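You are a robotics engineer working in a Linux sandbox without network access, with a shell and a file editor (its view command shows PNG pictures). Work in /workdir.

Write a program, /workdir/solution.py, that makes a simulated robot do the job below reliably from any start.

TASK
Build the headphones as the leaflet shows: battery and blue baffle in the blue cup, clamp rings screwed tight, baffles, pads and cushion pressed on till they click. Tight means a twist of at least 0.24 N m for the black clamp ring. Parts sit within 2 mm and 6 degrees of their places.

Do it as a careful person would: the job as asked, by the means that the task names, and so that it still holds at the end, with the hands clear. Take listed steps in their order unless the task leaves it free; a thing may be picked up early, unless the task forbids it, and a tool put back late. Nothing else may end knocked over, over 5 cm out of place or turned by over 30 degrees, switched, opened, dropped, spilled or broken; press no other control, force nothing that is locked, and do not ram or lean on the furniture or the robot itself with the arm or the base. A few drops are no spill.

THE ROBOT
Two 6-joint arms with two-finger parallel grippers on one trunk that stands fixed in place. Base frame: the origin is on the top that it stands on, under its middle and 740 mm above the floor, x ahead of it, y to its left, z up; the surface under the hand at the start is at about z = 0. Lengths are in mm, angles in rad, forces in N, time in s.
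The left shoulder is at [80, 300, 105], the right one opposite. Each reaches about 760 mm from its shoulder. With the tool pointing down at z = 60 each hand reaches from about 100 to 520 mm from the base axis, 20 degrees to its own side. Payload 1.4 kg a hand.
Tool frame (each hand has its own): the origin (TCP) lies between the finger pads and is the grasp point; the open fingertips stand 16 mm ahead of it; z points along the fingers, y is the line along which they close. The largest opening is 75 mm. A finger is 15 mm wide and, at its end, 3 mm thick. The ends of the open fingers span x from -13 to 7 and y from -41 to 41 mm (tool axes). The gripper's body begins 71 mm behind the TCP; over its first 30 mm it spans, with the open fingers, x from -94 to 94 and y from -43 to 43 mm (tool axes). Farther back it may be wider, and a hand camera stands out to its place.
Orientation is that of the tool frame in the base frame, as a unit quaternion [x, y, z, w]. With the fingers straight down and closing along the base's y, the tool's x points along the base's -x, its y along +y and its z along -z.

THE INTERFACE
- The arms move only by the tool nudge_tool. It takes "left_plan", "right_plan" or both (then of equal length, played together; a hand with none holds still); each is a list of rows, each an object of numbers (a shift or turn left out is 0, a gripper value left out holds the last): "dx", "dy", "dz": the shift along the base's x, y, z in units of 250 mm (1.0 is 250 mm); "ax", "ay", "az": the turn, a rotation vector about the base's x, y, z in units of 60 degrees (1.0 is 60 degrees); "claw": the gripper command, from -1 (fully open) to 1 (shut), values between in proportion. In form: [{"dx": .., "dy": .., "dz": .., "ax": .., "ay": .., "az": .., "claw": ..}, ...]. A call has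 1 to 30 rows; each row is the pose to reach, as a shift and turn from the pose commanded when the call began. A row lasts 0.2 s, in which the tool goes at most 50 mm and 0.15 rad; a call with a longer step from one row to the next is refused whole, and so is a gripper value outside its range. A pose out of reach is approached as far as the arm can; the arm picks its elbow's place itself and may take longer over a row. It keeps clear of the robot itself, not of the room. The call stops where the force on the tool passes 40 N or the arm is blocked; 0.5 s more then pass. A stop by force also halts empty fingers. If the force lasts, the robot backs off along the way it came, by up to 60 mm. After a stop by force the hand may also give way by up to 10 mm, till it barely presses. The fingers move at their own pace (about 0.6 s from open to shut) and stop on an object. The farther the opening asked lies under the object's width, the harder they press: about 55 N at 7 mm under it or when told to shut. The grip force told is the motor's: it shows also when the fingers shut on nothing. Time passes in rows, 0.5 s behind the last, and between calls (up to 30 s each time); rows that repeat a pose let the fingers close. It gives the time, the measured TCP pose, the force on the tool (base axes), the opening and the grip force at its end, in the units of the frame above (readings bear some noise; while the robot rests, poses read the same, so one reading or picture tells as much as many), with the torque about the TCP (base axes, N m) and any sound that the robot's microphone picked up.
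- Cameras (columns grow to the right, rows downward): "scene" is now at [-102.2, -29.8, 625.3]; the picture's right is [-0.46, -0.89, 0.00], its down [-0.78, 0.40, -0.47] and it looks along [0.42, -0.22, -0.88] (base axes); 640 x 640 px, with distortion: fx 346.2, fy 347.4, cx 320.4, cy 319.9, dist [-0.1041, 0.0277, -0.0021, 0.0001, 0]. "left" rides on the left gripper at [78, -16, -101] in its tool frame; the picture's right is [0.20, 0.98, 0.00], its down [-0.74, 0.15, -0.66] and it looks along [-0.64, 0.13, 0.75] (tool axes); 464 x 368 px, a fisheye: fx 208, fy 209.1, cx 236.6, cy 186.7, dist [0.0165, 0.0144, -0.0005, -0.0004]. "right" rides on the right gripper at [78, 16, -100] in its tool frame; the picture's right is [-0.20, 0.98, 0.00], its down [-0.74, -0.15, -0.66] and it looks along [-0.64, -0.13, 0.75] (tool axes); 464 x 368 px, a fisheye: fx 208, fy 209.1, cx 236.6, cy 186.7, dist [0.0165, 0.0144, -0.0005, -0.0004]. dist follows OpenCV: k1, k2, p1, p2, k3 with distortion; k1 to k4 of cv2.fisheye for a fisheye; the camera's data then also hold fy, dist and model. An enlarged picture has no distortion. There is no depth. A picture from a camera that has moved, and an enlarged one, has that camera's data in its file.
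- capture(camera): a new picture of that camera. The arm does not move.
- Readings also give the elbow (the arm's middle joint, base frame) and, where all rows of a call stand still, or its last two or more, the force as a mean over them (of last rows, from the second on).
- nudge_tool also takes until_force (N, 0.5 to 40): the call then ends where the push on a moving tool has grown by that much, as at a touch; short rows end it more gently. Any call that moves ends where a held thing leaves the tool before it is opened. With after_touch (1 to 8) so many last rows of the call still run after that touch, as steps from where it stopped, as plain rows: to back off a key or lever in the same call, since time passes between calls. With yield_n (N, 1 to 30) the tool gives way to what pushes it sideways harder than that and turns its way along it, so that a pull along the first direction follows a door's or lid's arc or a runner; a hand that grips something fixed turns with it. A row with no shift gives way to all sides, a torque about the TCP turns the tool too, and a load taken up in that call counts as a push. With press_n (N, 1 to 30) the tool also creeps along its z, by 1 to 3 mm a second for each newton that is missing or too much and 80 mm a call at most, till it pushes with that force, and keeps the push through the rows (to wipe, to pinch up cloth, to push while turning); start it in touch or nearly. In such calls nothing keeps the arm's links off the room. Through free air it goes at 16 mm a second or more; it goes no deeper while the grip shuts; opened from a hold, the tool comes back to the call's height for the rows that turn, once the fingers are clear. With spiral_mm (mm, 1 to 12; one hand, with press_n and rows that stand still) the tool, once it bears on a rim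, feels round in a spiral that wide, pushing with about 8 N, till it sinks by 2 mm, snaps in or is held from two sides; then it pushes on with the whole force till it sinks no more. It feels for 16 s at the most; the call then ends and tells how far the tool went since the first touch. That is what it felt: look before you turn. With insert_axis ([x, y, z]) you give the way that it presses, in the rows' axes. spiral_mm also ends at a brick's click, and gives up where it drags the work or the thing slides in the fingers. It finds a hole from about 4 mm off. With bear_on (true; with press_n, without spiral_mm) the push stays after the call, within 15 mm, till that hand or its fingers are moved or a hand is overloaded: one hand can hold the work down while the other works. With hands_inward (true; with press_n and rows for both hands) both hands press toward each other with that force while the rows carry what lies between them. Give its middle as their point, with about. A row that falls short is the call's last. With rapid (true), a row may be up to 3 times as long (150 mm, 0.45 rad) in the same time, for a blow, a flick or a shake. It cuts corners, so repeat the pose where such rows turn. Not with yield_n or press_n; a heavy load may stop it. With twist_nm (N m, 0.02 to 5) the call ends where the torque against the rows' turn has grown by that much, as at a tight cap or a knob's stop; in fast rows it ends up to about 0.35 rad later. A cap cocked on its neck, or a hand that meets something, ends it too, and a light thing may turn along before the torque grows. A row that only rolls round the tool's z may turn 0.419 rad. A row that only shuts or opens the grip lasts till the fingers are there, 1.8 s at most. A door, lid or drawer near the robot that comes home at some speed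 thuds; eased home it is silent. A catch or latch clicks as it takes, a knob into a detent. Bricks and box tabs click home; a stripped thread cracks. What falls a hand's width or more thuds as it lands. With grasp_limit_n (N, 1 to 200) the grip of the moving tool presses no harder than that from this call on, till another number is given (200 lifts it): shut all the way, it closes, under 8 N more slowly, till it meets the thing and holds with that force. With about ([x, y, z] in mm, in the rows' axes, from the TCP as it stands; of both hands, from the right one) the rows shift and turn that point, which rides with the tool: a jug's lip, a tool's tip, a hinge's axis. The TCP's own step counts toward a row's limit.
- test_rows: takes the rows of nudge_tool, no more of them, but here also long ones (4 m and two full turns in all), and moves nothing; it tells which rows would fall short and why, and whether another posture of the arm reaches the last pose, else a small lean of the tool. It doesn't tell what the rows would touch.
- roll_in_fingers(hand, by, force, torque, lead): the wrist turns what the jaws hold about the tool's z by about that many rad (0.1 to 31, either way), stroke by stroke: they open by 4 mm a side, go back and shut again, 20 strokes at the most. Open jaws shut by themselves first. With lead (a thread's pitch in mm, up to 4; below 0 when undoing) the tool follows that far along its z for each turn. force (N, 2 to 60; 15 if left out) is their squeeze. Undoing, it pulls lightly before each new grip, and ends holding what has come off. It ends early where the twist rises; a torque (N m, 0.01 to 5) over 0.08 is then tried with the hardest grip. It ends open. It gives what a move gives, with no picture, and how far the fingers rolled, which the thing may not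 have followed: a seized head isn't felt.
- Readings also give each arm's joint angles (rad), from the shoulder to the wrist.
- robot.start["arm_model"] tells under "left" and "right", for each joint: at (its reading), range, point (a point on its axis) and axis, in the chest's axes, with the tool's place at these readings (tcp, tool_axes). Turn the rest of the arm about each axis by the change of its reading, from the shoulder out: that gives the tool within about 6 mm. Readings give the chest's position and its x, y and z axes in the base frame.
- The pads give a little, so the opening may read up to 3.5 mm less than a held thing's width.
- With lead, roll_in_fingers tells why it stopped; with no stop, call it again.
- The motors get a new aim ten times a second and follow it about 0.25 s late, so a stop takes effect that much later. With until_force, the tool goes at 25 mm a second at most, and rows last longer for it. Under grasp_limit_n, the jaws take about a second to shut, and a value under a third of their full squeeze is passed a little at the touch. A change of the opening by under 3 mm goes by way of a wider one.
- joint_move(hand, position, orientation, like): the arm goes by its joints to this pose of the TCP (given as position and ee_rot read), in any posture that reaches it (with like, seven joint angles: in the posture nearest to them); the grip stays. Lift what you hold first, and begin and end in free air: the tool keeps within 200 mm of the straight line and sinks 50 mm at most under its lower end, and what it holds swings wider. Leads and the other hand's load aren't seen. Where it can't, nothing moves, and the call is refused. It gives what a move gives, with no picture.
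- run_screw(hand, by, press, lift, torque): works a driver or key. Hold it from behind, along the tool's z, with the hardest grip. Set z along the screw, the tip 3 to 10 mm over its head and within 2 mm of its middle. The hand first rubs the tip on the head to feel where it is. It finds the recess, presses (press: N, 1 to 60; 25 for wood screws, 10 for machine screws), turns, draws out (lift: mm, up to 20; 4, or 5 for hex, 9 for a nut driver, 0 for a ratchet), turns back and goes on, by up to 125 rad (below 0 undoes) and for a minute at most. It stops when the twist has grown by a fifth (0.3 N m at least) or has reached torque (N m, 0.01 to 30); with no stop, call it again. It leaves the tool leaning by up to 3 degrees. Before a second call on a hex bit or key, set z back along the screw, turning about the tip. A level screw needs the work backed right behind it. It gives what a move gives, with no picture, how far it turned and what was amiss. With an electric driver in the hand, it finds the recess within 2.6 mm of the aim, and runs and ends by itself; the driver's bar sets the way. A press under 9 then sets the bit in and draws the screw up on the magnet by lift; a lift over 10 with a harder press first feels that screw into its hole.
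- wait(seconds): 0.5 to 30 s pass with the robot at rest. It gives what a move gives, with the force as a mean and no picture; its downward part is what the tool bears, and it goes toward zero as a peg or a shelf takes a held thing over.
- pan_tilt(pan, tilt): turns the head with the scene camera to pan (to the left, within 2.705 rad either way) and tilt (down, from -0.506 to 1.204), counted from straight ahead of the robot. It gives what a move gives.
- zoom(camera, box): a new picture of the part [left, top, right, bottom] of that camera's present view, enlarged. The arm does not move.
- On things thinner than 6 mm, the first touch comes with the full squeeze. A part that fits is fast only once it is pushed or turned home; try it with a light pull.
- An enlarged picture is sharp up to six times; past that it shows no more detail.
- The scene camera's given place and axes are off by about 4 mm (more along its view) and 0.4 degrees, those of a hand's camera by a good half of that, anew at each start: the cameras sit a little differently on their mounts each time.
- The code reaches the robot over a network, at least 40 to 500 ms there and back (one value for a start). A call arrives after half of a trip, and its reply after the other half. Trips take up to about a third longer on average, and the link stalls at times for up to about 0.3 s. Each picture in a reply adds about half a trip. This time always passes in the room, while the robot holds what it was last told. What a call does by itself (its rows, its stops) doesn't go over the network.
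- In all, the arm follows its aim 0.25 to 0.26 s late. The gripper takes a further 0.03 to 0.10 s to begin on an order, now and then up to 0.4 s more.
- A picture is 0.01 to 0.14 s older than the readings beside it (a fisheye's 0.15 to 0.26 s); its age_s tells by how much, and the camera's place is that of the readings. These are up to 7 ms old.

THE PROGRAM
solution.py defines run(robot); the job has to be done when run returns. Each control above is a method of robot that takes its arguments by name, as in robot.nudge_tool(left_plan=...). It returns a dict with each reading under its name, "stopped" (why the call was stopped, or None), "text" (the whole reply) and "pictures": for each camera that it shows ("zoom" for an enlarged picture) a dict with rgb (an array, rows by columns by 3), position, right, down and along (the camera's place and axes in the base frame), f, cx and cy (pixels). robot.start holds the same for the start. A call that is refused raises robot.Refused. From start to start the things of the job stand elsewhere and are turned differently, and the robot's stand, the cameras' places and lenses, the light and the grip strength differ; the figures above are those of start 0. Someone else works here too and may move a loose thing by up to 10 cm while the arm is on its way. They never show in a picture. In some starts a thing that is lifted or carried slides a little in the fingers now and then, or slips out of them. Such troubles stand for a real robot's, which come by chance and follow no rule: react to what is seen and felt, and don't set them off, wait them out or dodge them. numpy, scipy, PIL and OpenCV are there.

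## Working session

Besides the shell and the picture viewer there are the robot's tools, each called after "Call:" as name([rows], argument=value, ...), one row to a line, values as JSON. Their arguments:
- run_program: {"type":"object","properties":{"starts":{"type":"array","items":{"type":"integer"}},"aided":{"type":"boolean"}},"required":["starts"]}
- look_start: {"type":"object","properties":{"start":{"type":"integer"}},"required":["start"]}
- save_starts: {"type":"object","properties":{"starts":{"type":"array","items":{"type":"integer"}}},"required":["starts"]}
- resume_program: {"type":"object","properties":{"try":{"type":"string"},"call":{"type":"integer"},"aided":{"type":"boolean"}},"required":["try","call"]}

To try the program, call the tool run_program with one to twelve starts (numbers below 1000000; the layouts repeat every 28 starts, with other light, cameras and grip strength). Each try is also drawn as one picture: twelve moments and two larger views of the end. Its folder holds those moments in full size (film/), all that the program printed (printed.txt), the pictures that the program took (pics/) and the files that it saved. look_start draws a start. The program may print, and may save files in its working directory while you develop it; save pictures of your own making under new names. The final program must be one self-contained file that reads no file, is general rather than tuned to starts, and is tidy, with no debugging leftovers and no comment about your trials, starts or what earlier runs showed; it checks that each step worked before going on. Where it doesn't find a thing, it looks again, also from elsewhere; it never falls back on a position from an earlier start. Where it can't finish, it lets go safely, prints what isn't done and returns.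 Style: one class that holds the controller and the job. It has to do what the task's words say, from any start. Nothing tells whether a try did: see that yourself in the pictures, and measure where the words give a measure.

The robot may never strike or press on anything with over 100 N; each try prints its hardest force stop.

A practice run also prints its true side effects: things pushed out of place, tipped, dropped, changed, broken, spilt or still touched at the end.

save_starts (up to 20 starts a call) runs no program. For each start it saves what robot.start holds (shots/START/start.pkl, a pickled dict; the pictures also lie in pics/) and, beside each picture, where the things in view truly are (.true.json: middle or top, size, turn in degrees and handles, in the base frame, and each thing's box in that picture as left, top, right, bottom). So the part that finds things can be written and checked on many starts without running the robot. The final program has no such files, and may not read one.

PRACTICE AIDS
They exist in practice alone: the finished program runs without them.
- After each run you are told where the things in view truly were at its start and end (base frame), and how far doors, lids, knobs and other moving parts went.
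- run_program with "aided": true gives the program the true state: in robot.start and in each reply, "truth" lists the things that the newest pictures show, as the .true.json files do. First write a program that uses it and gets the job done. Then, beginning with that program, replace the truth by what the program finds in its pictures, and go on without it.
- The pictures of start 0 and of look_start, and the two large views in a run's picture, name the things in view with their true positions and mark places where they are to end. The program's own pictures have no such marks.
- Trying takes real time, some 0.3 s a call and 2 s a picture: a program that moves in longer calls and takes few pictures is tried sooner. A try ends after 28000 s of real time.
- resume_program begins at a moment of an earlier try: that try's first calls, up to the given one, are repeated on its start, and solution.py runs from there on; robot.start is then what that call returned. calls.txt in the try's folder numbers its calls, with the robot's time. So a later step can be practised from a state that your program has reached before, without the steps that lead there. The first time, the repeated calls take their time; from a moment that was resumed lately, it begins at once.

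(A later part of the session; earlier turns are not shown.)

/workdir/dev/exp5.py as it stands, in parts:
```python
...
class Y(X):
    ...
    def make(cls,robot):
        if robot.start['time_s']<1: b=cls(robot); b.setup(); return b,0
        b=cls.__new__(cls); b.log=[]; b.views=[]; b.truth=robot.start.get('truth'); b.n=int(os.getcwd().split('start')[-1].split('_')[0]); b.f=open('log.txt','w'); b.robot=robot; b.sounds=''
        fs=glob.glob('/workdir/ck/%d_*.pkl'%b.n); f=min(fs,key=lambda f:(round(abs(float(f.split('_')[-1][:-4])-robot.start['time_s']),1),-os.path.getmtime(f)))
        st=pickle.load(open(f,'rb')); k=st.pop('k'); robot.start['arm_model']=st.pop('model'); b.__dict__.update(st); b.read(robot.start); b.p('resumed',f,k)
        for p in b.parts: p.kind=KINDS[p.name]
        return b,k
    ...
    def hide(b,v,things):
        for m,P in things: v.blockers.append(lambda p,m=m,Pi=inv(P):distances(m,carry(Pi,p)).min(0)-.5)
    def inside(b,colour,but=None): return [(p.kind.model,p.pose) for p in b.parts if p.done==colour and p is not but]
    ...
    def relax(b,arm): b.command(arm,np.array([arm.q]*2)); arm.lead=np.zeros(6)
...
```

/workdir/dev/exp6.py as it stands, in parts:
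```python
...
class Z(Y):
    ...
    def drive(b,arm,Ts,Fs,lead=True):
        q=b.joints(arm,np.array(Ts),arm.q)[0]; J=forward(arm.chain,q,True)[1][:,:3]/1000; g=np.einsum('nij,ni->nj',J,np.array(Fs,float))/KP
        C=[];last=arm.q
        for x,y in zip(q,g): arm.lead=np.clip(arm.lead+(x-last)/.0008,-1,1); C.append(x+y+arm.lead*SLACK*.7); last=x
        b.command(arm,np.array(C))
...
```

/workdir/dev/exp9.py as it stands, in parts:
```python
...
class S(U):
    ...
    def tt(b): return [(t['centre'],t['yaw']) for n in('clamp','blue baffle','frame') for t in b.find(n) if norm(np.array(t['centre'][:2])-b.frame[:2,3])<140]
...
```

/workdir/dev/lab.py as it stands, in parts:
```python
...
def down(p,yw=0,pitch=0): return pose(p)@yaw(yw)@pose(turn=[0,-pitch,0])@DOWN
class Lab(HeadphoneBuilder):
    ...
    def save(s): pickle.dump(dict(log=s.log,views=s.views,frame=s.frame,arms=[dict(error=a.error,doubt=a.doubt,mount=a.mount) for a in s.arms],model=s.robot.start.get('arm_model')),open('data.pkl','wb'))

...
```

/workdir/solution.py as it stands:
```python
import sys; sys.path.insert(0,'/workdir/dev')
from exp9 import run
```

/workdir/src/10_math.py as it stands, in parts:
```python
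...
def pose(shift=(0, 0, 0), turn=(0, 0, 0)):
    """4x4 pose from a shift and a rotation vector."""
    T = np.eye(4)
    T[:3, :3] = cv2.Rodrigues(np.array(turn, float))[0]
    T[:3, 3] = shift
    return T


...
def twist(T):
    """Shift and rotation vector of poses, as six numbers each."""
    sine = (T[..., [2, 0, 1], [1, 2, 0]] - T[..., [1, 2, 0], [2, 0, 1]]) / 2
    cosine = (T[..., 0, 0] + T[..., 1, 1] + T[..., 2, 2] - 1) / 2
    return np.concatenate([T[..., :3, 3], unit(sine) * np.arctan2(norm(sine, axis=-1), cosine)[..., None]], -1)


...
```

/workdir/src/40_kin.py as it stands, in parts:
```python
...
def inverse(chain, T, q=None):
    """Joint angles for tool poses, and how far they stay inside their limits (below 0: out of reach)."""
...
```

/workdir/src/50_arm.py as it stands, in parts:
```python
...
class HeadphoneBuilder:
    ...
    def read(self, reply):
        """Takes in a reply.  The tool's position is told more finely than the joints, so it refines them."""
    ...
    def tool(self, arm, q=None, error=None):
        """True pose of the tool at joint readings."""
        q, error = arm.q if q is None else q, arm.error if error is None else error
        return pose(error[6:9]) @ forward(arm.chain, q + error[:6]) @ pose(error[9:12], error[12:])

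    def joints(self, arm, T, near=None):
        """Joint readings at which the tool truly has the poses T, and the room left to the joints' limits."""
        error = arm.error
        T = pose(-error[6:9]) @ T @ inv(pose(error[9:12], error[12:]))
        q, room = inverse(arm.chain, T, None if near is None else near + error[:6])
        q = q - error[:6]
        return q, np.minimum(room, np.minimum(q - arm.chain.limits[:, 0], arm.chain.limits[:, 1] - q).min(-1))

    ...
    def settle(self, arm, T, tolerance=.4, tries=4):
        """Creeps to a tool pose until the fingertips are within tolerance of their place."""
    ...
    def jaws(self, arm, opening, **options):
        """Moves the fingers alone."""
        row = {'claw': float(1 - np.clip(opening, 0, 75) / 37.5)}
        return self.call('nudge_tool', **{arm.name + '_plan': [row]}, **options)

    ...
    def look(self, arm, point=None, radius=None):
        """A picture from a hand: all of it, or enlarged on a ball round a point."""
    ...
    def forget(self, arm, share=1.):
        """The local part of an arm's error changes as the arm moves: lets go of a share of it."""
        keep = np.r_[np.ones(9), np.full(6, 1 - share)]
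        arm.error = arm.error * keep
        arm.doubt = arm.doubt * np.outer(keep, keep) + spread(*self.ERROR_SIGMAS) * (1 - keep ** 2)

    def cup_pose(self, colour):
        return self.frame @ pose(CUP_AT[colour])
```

```bash
cd /workdir && grep -v " fix\|place cost" runs/018*/log.txt | sed 's/\.0,/,/g; s/\.0)/)/g; s/\.0]/]/g; s/  */ /g' | cut -c1-220
```

```text
[0 158] resumed /workdir/ck/20_159.1.pkl 5
[2 162] see ring left 0.20 0.44 pitch 0.00 [1.42 5.94 3.06 1.14 0.86 0. ]
[7 169] at [-0.24 0.73 -1.21 -0.14 -0.3 -0.09] grip 52.3 56.9
[9 170] held 0.52 [-0.06 2.43 0.59 1.52 0.24 0. ]
[11 174] held 0.56 [ 0.25 0.27 -0.5 0.34 -0.86 -0. ]
[11 174] over [ 0.45 2.49 17.41 0.12 0.04 -0. ]
[13 176] held 0.62 [ 0.22 0.27 -0.45 0.34 -0.86 0. ]
[13 176] pre [ 1.39 -0.07 15.58 -0.1 -0.21 0. ]
[14 182] POST [ 0.32 2.38 4.99 0.29 -0.07 0. ] F [4, -4.1, 5.9] 52.3
[15 182] held 0.51 [ 0.19 0.18 -0.34 0.27 -0.92 0. ]
[15 182] SEEN [-1.18 0.57 5.29 0.27 -0.08 0. ]
[15 182] [([287, 32, 50], -75), ([287, 32, 40], -106), ([358, -34, 28], -90)]
[15 182] CK 6
[16 184] ! nudge_tool None {'heard': 'pop'}
[16 184] 0 0.4 z 65.9 tq [-0.04, -0.07, 0.1] F [-3.5, 5.1, 0.9] lag [ 1. 20. -4. -14. 2. -13.] 
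[18 186] 0 0.8 z 66.6 tq [-0.1, -0.09, 0.07] F [2.5, -4.5, 4.2] lag [ 1. 2. 18. -26. -5. -14.] [([288, 33, 50], -120), ([288, 33, 40], -107), ([357, -34, 28], -90)]
[19 188] 0 1.2 z 66.6 tq [-0.15, -0.15, 0.08] F [-2, 1.5, 2.4] lag [ 2. 1. 16. -22. -10. -12.] 
[21 189] 0 1.6 z 66.8 tq [-0.1, -0.15, 0.08] F [0.9, -3.5, 4.7] lag [ 4. 2. 17. -17. -10. -12.] [([288, 32, 50], -166), ([288, 32, 40], -110), ([357, -34, 28], -90)]
[22 191] 0 2.0 z 67.3 tq [-0.03, 0, 0.05] F [1.9, -1.9, 4.9] lag [ 5. 2. 19. -11. -9. -12.] 
[27 201] regrip 53.1 1.3530308275382776
[28 202] 1 0.4 z 64.5 tq [0.01, -0.04, 0.09] F [-4, 3.8, 1.6] lag [ 3. 19. -6. -3. 14. -10.] 
[30 204] 1 0.8 z 64.2 tq [-0.04, 0.05, 0.07] F [-2.3, 4.1, 1.4] lag [ -0. 19. -2. -13. 9. -11.] [([288, 33, 50], 126), ([287, 33, 40], -160), ([357, -33, 28], -90)]
[31 206] 1 1.2 z 63.9 tq [-0.06, -0.02, 0.07] F [0.6, 0.1, 3.5] lag [ 2. 17. -1. -19. 8. -14.] 
[33 207] 1 1.6 z 64.0 tq [0.01, 0, 0.07] F [-3, 2.6, 4] lag [ 2. 15. 3. -25. 1. -15.] [([288, 33, 50], 80), ([288, 33, 40], 159), ([357, -33, 28], -90)]
[34 209] 1 2.0 z 64.4 tq [-0.03, -0.03, 0.08] F [1.9, -2.5, 4] lag [ 1. 1. 16. -29. -7. -12.] 
[35 210] ! nudge_tool None {'heard': 'snap'}
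[36 210] 1 2.4 z 63.6 tq [0.07, -0.09, 0.12] F [4.1, -5.6, 4.7] lag [ 3. -2. 17. -23. -12. -17.] [([288, 32, 49], 35), ([288, 32, 40], 155), ([358, -34, 28], -90)]
[37 212] 1 2.8 z 63.6 tq [0.17, 0.08, 0.08] F [1.2, -1.6, 4.1] lag [ 3. 3. 13. -13. -18. -12.] 
[39 213] 1 3.2 z 64.1 tq [0.08, 0.15, 0.12] F [4.9, -5, 4.8] lag [ 3. 2. 19. -9. -21. -14.] [([288, 32, 49], -11), ([288, 32, 40], 155), ([358, -34, 28], -90)]
[43 223] ! nudge_tool None {'left hand out of reach, approached as far as the arm can': 'row 10 (row 10: joint 6 at its end (1 is at the shoulder); short by 2.0 mm and 0.105 rad)'}
[44 227] ! nudge_tool stopped in row 1 (left hand): the held thing left the tool; the commanded pose is now the measured one {}
[44 227] regrip 21.0 2.038965823104007
[45 228] 2 0.4 z 59.0 tq [-0.14, 0.02, 0.07] F [-0.4, 7.2, 3.4] lag [ 23. 39. -20. -37. -89. -21.] 
[47 230] 2 0.8 z 58.3 tq [0.01, -0.06, 0.04] F [0.3, 6.9, 2.2] lag [ 18. 52. -42. -31. -97. -14.] [([286, 29, 49], -8), ([286, 29, 40], 157), ([357, -36, 28], -89)]
[48 231] 2 1.2 z 57.6 tq [0.05, 0, 0.08] F [-0.9, 6.4, 2] lag [ 7. 62. -64. -30. -88. -8.] 
[50 233] 2 1.6 z 57.6 tq [0.05, 0.01, 0.03] F [-1.1, 7.3, 1.7] lag [ 10. 74. -85. -15. -88. -9.] [([286, 29, 49], 9), ([286, 29, 40], 157), ([357, -36, 28], -89)]
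[51 234] 2 2.0 z 57.9 tq [-0.07, 0.09, 0.18] F [6.3, 0.4, 3.9] lag [ 18. 71. -86. 7. -101. -10.] 
[52 236] ! nudge_tool None {'heard': 'pop'}
[53 236] 2 2.4 z 60.1 tq [0.02, -0.08, 0.13] F [5.1, 2.3, 2.2] lag [ 26. 82. -96. 47. -114. -7.] [([286, 29, 49], -5), ([286, 29, 40], 156), ([356, -37, 29], -90)]
[54 238] 2 2.8 z 61.3 tq [-0.01, -0.11, 0.13] F [7.1, 2.6, 0.6] lag [ 34. 81. -103. 72. -126. 7.] 
[55 239] ! nudge_tool None {'heard': 'snap'}
[56 239] 2 3.2 z 63.8 tq [0.04, -0.02, 0.09] F [9, 0.4, 2] lag [ 42. 77. -93. 84. -127. 12.] [([286, 29, 50], -6), ([286, 29, 40], 156), ([356, -37, 30], -90)]
[57 241] 2 3.6 z 66.6 tq [0.02, -0.16, 0.08] F [7.5, -0.2, 0.9] lag [ 47. 66. -75. 78. -112. 7.] 
[59 242] 2 4.0 z 68.5 tq [0.02, -0.15, 0.07] F [6.2, 0.1, 3.6] lag [ 41. 64. -67. 56. -90. 2.] [([286, 29, 50], 20), ([286, 29, 40], 156), ([356, -37, 30], -90)]
[63 252] ! nudge_tool None {'left hand out of reach, approached as far as the arm can': 'row 11 (row 11: joint 6 at its end (1 is at the shoulder); short by 4.0 mm and 0.157 rad)'}
[64 257] regrip 0.0 2.0490357293985224
[65 258] 3 0.4 z 62.0 tq [-0.05, 0.08, 0.08] F [1.3, 6.6, 2.6] lag [ 33. 34. -21. -37. -81. -10.] 
[67 260] 3 0.8 z 61.7 tq [0.03, 0.05, 0.06] F [1.6, 6.5, 2.2] lag [ 35. 42. -31. -28. -81. 3.] [([286, 29, 49], 22), ([286, 29, 40], 156), ([357, -36, 28], -90)]
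[68 262] 3 1.2 z 61.3 tq [-0.12, 0.02, 0] F [-0.8, 11.6, 0.8] lag [ 35. 39. -31. -19. -82. 8.] 
[70 263] 3 1.6 z 61.8 tq [0, 0.09, 0.06] F [3, 5.3, 3] lag [ 37. 22. -13. -12. -77. 11.] [([286, 29, 49], 22), ([286, 29, 40], 156), ([357, -36, 28], -90)]
[71 265] 3 2.0 z 61.8 tq [0.03, 0.09, 0.06] F [8.7, -2.6, 3.8] lag [ 39. 21. -16. -1. -78. 16.] 
[73 266] 3 2.4 z 62.1 tq [0.06, 0, 0.12] F [7.8, -3.1, 2.7] lag [ 42. 12. -4. -4. -79. 13.] [([286, 29, 49], 22), ([286, 29, 40], 156), ([357, -37, 28], -90)]
[74 268] 3 2.8 z 62.3 tq [0.12, -0.1, 0.16] F [7.6, -3.1, 2.1] lag [ 45. 4. 6. 32. -82. 13.] 
[76 269] 3 3.2 z 63.4 tq [0.04, -0.08, 0.12] F [8.7, -3.3, 1.3] lag [ 38. -7. 22. 62. -72. 8.] [([286, 29, 49], -20), ([286, 29, 40], 156), ([356, -37, 30], -90)]
[77 271] 3 3.6 z 66.4 tq [-0.06, -0.09, 0.1] F [4.9, -2.6, 0.1] lag [ 26. -8. 30. 84. -40. 5.] 
[79 272] 3 4.0 z 69.9 tq [0.03, -0.03, 0.09] F [5.6, -8.1, 0.4] lag [ 11. -7. 29. 96. -15. 8.] [([283, 35, 53], -67), ([285, 35, 44], 155), ([355, -32, 45], -90)]
[83 282] ! nudge_tool None {'left hand out of reach, approached as far as the arm can': 'row 10 (row 10: joint 4, 6 at its end (1 is at the shoulder); short by 3.0 mm and 0.14 rad)'}
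[84 287] regrip 0.4 2.054017852017199
[85 288] 4 0.4 z 76.5 tq [0.03, 0.03, 0.04] F [3.3, -3.6, 1.3] lag [ 5. -4. 12. -11. 2. -12.] 
[87 290] 4 0.8 z 72.9 tq [-0.05, 0, 0.07] F [2.9, -4.8, 0.2] lag [ 8. -1. 7. -9. 6. -9.] [([286, 33, 49], -55), ([286, 33, 40], 156), ([356, -33, 28], -90)]
[88 292] 4 1.2 z 71.3 tq [0.02, -0.03, 0.05] F [2.5, -2.8, 0.5] lag [14. 3. 10. -7. 5. -6.] 
[90 293] 4 1.6 z 71.3 tq [0.06, 0.04, 0.01] F [3.5, -3.9, 1.7] lag [ 14. -3. 24. -13. 8. -12.] [([286, 33, 49], -55), ([286, 33, 40], 156), ([356, -33, 28], -90)]
[91 295] 4 2.0 z 71.4 tq [-0.03, -0.01, 0.05] F [3.1, -2.9, 1.2] lag [ 12. -1. 23. -6. 7. -11.] 
[93 296] 4 2.4 z 71.4 tq [-0.02, -0.05, 0.07] F [-0.2, -1.3, 0.8] lag [ 8. -5. 30. -12. 10. -9.] [([286, 33, 49], -55), ([286, 33, 40], 156), ([356, -33, 28], -90)]
[94 298] 4 2.8 z 71.3 tq [0.01, -0.03, 0.06] F [-0.3, -2.9, 1.2] lag [ 3. -7. 33. -8. 11. -14.] 
[96 300] 4 3.2 z 71.5 tq [-0.04, 0.02, 0.04] F [-1, 1.5, -1.4] lag [ -2. -4. 20. -11. 9. -14.] [([286, 33, 49], -55), ([286, 33, 40], 156), ([356, -33, 28], -90)]
[97 301] 4 3.6 z 71.3 tq [-0.04, -0.01, 0.03] F [-3, 0.9, -0.1] lag [ -2. 10. 15. -19. 4. -17.] 
[99 303] 4 4.0 z 70.9 tq [0.01, 0.04, 0.06] F [-3.4, 2.7, 0.1] lag [ -5. 9. 16. -29. -6. -17.] [([286, 33, 49], -55), ([286, 33, 40], 156), ([356, -33, 28], -90)]
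[103 314] ! nudge_tool None {'left hand out of reach, approached as far as the arm can': 'row 10 (row 10: joint 6 at its end (1 is at the shoulder); short by 2.0 mm and 0.105 rad)'}
[104 318] regrip 0.6 2.0530403067042897
```

```bash
cd /workdir
cat > dev/exp10.py <<'E'
from exp9 import *
class Q(S):
    def arc(b,arm,T,C,sign,step=.1,lim=1.85):
        Ts=np.array([C@yaw(sign*a)@inv(C)@T for a in np.arange(0,4.6,step)]); qs=[arm.q]
        for X in Ts:
            q,room=b.joints(arm,X,qs[-1])
            if room<.03 or q[5]*sign>lim: break
            qs.append(q)
        return Ts[:len(qs)-1]
    def lag(b,arm): return (inverse(arm.chain,arm.aim,arm.q)[0]-arm.q)*1e3
def run(robot):
    b,k0=Q.make(robot); F=[0,0,-10]
    try:
        arm=b.arms[0]; C=b.cup_pose('blue'); tight=0
        for stroke in range(6):
            b.relax(arm); b.jaws(arm,66); T=b.tool(arm); T=down(C[:3,3]+[0,0,30.5+5+16],np.arctan2(-T[1,0],-T[0,0]))@pose([-.5,0,0]); Ts=b.arc(arm,T,C,1,.14); b.drive(arm,Ts,np.zeros((len(Ts),3)))
            b.forget(arm,.7); v=b.look(arm,C[:3,3]+[0,0,28],56); b.hide(v,[(KINDS['ring'].model,C@pose([0,0,30]))]+b.inside('blue')); ok=b.fix(arm,v,CUP['blue'],C,15); T=Ts[-1]; b.settle(arm,T,1,2)
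            b.jaws(arm,0,grasp_limit_n=20); b.p('regrip',ok,arm.opening,b.readings['left_finger_force'],twist(inv(T)@b.tool(arm))*D6,b.tt())
            T=b.tool(arm); Ts=b.arc(arm,T,C,-1,.02); b.drive(arm,[T]*2,[np.array(F)/2,F]); k=0
            while k<len(Ts)-1:
                n=1 if tight else 15; ks=np.arange(k+5,min(k+16,len(Ts)),5) if not tight else [k+1]
                if not len(ks): break
                k=ks[-1]; b.drive(arm,Ts[ks],[F]*len(ks)); L=b.lag(arm); r=b.readings
                if tight or k%45==0: b.p(stroke,'%.2f'%(k*.02),'z %.1f'%b.tool(arm)[2,3],r['left_torque'][2],L.round(0),'q6 %.3f'%arm.q[5])
                if L[5]<-28 or tight:
                    tight+=1
                    if tight==1: b.p('rise',L.round(0),r['left_torque'])
                    if tight%5==1: b.look(arm,C[:3,3]+[0,0,28],56); b.p(b.tt())
                if L[5]<-75 or tight>22: raise Exception('tight')
    except Exception: b.p(traceback.format_exc()[-100:])
    finally: b.look(arm,C[:3,3]+[0,0,28],56); b.p(b.tt()); b.ck(7); b.save()
E
sed -i 's/exp9/exp10/' solution.py; grep -n "" runs/018_start20/calls.txt | sed -n '136,141p'
```

```text
136:136 175.6 s nudge_tool
137:137 175.8 s zoom
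138:138 182.5 s nudge_tool
139:139 182.7 s zoom
140:140 184.2 s nudge_tool
141:141 185.7 s nudge_tool
```

Call:
resume_program(try="018_start20", call=139, aided=true)

```text
start 20: the program ran to its end; ended at 320 s after 68 calls; force stops 0; side effects: none; picture: runs/019_start20/film.png
truly, at the start (base frame, mm): pouch battery middle [228.0, 115.0, 17.0], turned -86.0 degrees; radio module middle [111.0, -11.0, 5.0], turned 155.0 degrees; felt disc middle [232.0, 191.0, 16.0], turned -90.0 degrees; gold driver middle [144.0, 96.0, 8.0], turned 135.0 degrees; steel grille middle [308.0, 253.0, 19.0], turned -90.0 degrees; felt disc middle [360.0, -450.0, 11.0], turned 141.0 degrees; steel grille middle [308.0, -323.0, 19.0], turned -90.0 degrees; blue baffle middle [318.0, 153.0, 18.0], turned -90.0 degrees; black clamp ring middle [248.0, 342.0, 20.0], turned -85.0 degrees; brown ear pad middle [434.0, 155.0, 27.0], turned -90.0 degrees; red baffle middle [318.0, -223.0, 18.0], turned -90.0 degrees; black clamp ring middle [388.0, -367.0, 20.0], turned -115.0 degrees; brown ear pad middle [425.0, -239.0, 27.0], turned 0.0 degrees; headband cushion middle [472.0, -372.0, 28.0], turned 118.0 degrees; headphone frame middle [358.0, -35.0, 28.0], turned -90.0 degrees; grey work board middle [350.0, -35.0, 16.0], turned -90.0 degrees
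truly, at the end (base frame, mm): radio module middle [111.0, -11.0, 5.0], turned 155.0 degrees; gold driver middle [286.0, 33.0, 43.0], turned 136.0 degrees; steel grille middle [286.0, 32.0, 49.0], turned -88.0 degrees; felt disc middle [360.0, -450.0, 11.0], turned 141.0 degrees; gold driver middle [159.0, -394.0, 8.0], turned -68.0 degrees; steel grille middle [308.0, -323.0, 19.0], turned -90.0 degrees; blue baffle middle [286.0, 33.0, 40.0], turned -106.0 degrees; black clamp ring middle [286.0, 33.0, 50.0], turned 112.0 degrees; brown ear pad middle [434.0, 155.0, 27.0], turned -90.0 degrees; red baffle middle [318.0, -223.0, 18.0], turned -90.0 degrees; black clamp ring middle [388.0, -367.0, 20.0], turned -115.0 degrees; brown ear pad middle [425.0, -239.0, 27.0], turned 0.0 degrees; headband cushion middle [472.0, -372.0, 28.0], turned 118.0 degrees; headphone frame middle [356.0, -33.0, 28.0], turned -90.0 degrees; grey work board middle [350.0, -35.0, 16.0], turned -90.0 degrees; headphone leaflet middle [630.0, -26.0, 133.0], turned -90.0 degrees
```

```bash
cd /workdir && cat > dev/lg <<'E'
#!/bin/bash
grep -v "${2:- fix True\|place cost}" /workdir/runs/$1*/log.txt | sed 's/\.0,/,/g; s/\.0)/)/g; s/\.0]/]/g; s/  */ /g; s/\. / /g; s/\[ /[/g' | cut -c1-${3:-200}
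E
chmod +x dev/lg; dev/lg 019
```

```text
[0 183] resumed /workdir/ck/20_182.5.pkl 6
[7 192] regrip True 52.9 15.7 [0.64 -0.1 -0.44 0.11 -0.13 -0.09] [([287, 31, 50], -75), ([287, 31, 40], -105), ([358, -34, 28], -89)]
[11 197] 0 0.90 z 62.1 0.07 [4 41 16 -19 27 -11.] q6 0.901
[14 201] 0 1.80 z 61.9 0.11 [3 36 20 -39 -1 -10.] q6 0.086
[17 205] 0 2.70 z 62.1 0.1 [2 23 35 -32 -22 -11.] q6 -0.721
[20 209] 0 3.60 z 62.4 0.07 [0 26 35 2 -35 -9.] q6 -1.581
[30 231] regrip True 0.0 0.0 [-77.03 -30.34 -2.12 -0.58 0.37 -141.98] [([288, 33, 49], -157), ([288, 33, 40], -106), ([357, -33, 28], -90)]
[39 253] regrip True 0.0 44.1 [-77.01 -30.79 -1.08 -0.03 0.85 -143.17] [([287, 33, 50], 2), ([287, 33, 40], -106), ([357, -34, 28], -91)]
[48 275] regrip True 0.3 0.1 [-80.16 -29.39 -1.13 -0.06 0.1 -143.84] [([287, 33, 50], 160), ([287, 33, 40], -106), ([356, -34, 28], -90)]
[57 297] regrip True 0.0 0.0 [-76.7 -31.56 -1.37 -0.1 0.23 -142.86] [([285, 33, 50], -40), ([286, 33, 40], -106), ([356, -33, 28], -90)]
[66 319] regrip True 0.1 0.1 [-76.97 -29.63 0.36 -0.66 -0.11 -143.61] [([286, 33, 50], 112), ([286, 33, 40], -106), ([356, -33, 28], -90)]
[68 320] [([286, 33, 50], 112), ([286, 33, 40], -106), ([356, -33, 28], -90)]
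[68 320] CK 7
```

```bash
cd /workdir && python3 - <<'E'
s=open('dev/exp6.py').read()
s=s.replace("q=b.joints(arm,np.array(Ts),arm.q)[0]; J=","q=[arm.q]\n        for T in Ts: q.append(b.joints(arm,T,q[-1])[0])\n        q=np.array(q[1:]); J=")
open('dev/exp6.py','w').write(s)
E
```

```text
(no output)
```

Call:
resume_program(try="018_start20", call=139, aided=true)

```text
start 20: the program ran to its end; ended at 311 s after 105 calls; force stops 0; side effects: hp ring0 is still touched; picture: runs/020_start20/film.png
truly, at the start (base frame, mm): pouch battery middle [228.0, 115.0, 17.0], turned -86.0 degrees; radio module middle [111.0, -11.0, 5.0], turned 155.0 degrees; felt disc middle [232.0, 191.0, 16.0], turned -90.0 degrees; gold driver middle [144.0, 96.0, 8.0], turned 135.0 degrees; steel grille middle [308.0, 253.0, 19.0], turned -90.0 degrees; felt disc middle [360.0, -450.0, 11.0], turned 141.0 degrees; steel grille middle [308.0, -323.0, 19.0], turned -90.0 degrees; blue baffle middle [318.0, 153.0, 18.0], turned -90.0 degrees; black clamp ring middle [248.0, 342.0, 20.0], turned -85.0 degrees; brown ear pad middle [434.0, 155.0, 27.0], turned -90.0 degrees; red baffle middle [318.0, -223.0, 18.0], turned -90.0 degrees; black clamp ring middle [388.0, -367.0, 20.0], turned -115.0 degrees; brown ear pad middle [425.0, -239.0, 27.0], turned 0.0 degrees; headband cushion middle [472.0, -372.0, 28.0], turned 118.0 degrees; headphone frame middle [358.0, -35.0, 28.0], turned -90.0 degrees; grey work board middle [350.0, -35.0, 16.0], turned -90.0 degrees
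truly, at the end (base frame, mm): radio module middle [111.0, -11.0, 5.0], turned 155.0 degrees; gold driver middle [289.0, 31.0, 43.0], turned 102.0 degrees; steel grille middle [289.0, 30.0, 49.0], turned -126.0 degrees; felt disc middle [360.0, -450.0, 11.0], turned 141.0 degrees; gold driver middle [159.0, -394.0, 8.0], turned -68.0 degrees; steel grille middle [308.0, -323.0, 19.0], turned -90.0 degrees; blue baffle middle [289.0, 31.0, 40.0], turned -135.0 degrees; black clamp ring middle [289.0, 31.0, 47.0], turned -130.0 degrees; brown ear pad middle [434.0, 155.0, 27.0], turned -90.0 degrees; red baffle middle [318.0, -223.0, 18.0], turned -90.0 degrees; black clamp ring middle [388.0, -367.0, 20.0], turned -115.0 degrees; brown ear pad middle [425.0, -239.0, 27.0], turned 0.0 degrees; headband cushion middle [472.0, -372.0, 28.0], turned 118.0 degrees; headphone frame middle [357.0, -36.0, 28.0], turned -91.0 degrees; grey work board middle [350.0, -35.0, 16.0], turned -90.0 degrees; headphone leaflet middle [630.0, -26.0, 133.0], turned -90.0 degrees
```

```bash
cd /workdir && dev/lg 020
```

```text
[0 183] resumed /workdir/ck/20_182.5.pkl 6
[6 191] regrip True 52.8 16.4 [-0.02 -0.94 -1.3 0.17 0.2 -0.15] [([288, 31, 50], -75), ([288, 31, 40], -105), ([358, -35, 28], -90)]
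[10 196] ! nudge_tool None {'heard': 'pop'}
[10 196] 0 0.90 z 62.7 0.11 [4 38 18 -24 28 -8.] q6 0.897
[13 200] 0 1.80 z 62.6 0.12 [5 37 18 -40 0 -8.] q6 0.086
[16 204] ! nudge_tool None {'heard': 'snap'}
[16 204] 0 2.70 z 63.0 0.1 [3 28 27 -24 -26 -7.] q6 -0.721
[19 208] 0 3.60 z 63.3 0.09 [4 24 38 3 -36 -6.] q6 -1.580
[27 221] regrip True 53.0 15.7 [-0.89 -0.5 0.49 0.03 -0.1 -0.12] [([288, 31, 49], 66), ([288, 31, 40], -106), ([358, -35, 28], -90)]
[31 226] 1 0.90 z 60.7 0.09 [4 39 15 -25 34 -10.] q6 0.880
[34 230] 1 1.80 z 60.5 0.06 [6 35 19 -43 0 -6.] q6 0.068
[37 234] 1 2.70 z 60.4 0.08 [6 19 36 -32 -32 -13.] q6 -0.730
[40 238] 1 3.60 z 60.2 0.06 [3 24 31 14 -40 -6.] q6 -1.595
[49 252] regrip True 52.4 16.6 [0.88 -0.37 -1.42 -0 0.19 0.34] [([288, 31, 48], -151), ([288, 31, 40], -106), ([358, -35, 28], -90)]
[53 258] 2 0.90 z 62.8 0.12 [5 45 10 -16 26 -10.] q6 0.867
[56 261] 2 1.80 z 62.9 0.07 [3 37 19 -39 -2 -12.] q6 0.059
[59 265] 2 2.70 z 63.1 0.11 [3 22 35 -29 -28 -12.] q6 -0.749
[62 269] 2 3.60 z 63.2 0.08 [4 22 39 5 -36 -8.] q6 -1.614
[70 283] regrip True 53.2 16.5 [-1.03 -0.57 0.17 0.05 -0.2 -0.22] [([288, 31, 47], -8), ([288, 31, 40], -107), ([358, -36, 28], -90)]
[74 288] 3 0.90 z 61.0 0.15 [6 41 12 -22 35 -13.] q6 0.864
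[77 291] 3 1.80 z 59.8 0.21 [9 33 18 -39 -3 -29.] q6 0.072
[77 291] rise [9 33 18 -39 -3 -29.] [0.07, 0.08, 0.21]
[78 291] [([288, 31, 47], -105), ([288, 31, 40], -115), ([357, -36, 28], -91)]
[79 292] 3 1.82 z 60.0 0.17 [8 17 35 -47 2 -24.] q6 0.049
[80 293] 3 1.84 z 60.0 0.18 [5 22 28 -40 -4 -22.] q6 0.030
[81 294] 3 1.86 z 60.1 0.16 [6 21 13 -33 -9 -22.] q6 0.012
[82 295] 3 1.88 z 59.9 0.19 [7 21 13 -33 -9 -25.] q6 -0.003
[83 296] 3 1.90 z 59.9 0.19 [6 20 13 -33 -11 -19.] q6 -0.026
[84 296] [([289, 31, 47], -111), ([289, 31, 40], -120), ([357, -36, 28], -91)]
[85 297] 3 1.92 z 60.0 0.18 [7 21 12 -32 -9 -21.] q6 -0.042
[86 298] 3 1.94 z 60.0 0.17 [9 21 12 -32 -8 -22.] q6 -0.059
[87 299] 3 1.96 z 60.0 0.21 [8 20 14 -33 -3 -24.] q6 -0.075
[88 300] 3 1.98 z 60.0 0.15 [8 19 15 -34 -8 -22.] q6 -0.094
[89 300] 3 2.00 z 60.0 0.15 [8 20 21 -33 -10 -22.] q6 -0.112
[90 300] [([289, 31, 47], -117), ([289, 31, 40], -124), ([357, -36, 28], -91)]
[91 301] 3 2.02 z 59.9 0.15 [9 19 26 -33 -9 -23.] q6 -0.129
[92 302] 3 2.04 z 59.8 0.16 [7 22 27 -29 -7 -23.] q6 -0.147
[93 303] 3 2.06 z 59.9 0.21 [9 22 12 -29 -13 -23.] q6 -0.164
[94 304] 3 2.08 z 59.9 0.16 [7 21 12 -29 -8 -22.] q6 -0.183
[95 305] 3 2.10 z 59.9 0.16 [8 20 14 -30 -15 -21.] q6 -0.202
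[96 305] [([289, 31, 47], -122), ([289, 31, 40], -129), ([357, -36, 28], -91)]
[97 306] 3 2.12 z 59.9 0.23 [8 19 20 -31 -11 -21.] q6 -0.220
[98 307] 3 2.14 z 59.8 0.22 [8 18 33 -32 -13 -22.] q6 -0.237
[99 308] 3 2.16 z 59.8 0.19 [7 17 34 -32 -15 -21.] q6 -0.255
[100 308] 3 2.18 z 59.8 0.18 [9 20 30 -28 -15 -22.] q6 -0.272
[101 309] 3 2.20 z 59.8 0.19 [8 21 30 -27 -10 -22.] q6 -0.290
[102 309] [([289, 31, 47], -127), ([289, 31, 40], -133), ([357, -36, 28], -91)]
[103 310] 3 2.22 z 59.8 0.18 [8 20 27 -27 -12 -23.] q6 -0.307
[104 311] 3 2.24 z 59.6 0.14 [9 20 31 -27 -12 -22.] q6 -0.325
[104 311] 22: raise Exception('tight')
 ^^^^^^^^^^^^^^^^^^^^^^^^
Exception: tight

[105 311] [([289, 31, 47], -130), ([289, 31, 40], -135), ([357, -36, 28], -91)]
[105 311] CK 7
```

```bash
cd /workdir; ls; wc -l src/*.py dev/*.py
```

```text
ck
dev
pics
runs
shots
solution.py
src
start0
   82 src/10_math.py
   65 src/20_shape.py
  121 src/25_parts.py
  135 src/30_vision.py
   47 src/40_kin.py
  225 src/50_arm.py
   60 src/60_plan.py
   58 dev/base.py
   87 dev/core.py
   31 dev/exp10.py
   94 dev/exp2.py
   25 dev/exp3.py
   91 dev/exp4.py
   68 dev/exp5.py
   35 dev/exp6.py
   19 dev/exp7.py
   16 dev/exp8.py
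   21 dev/exp9.py
  166 dev/geo.py
    9 dev/geo_parts.py
   19 dev/kin.py
   34 dev/lab.py
    9 dev/mont.py
    5 dev/vm.py
 1522 total
```

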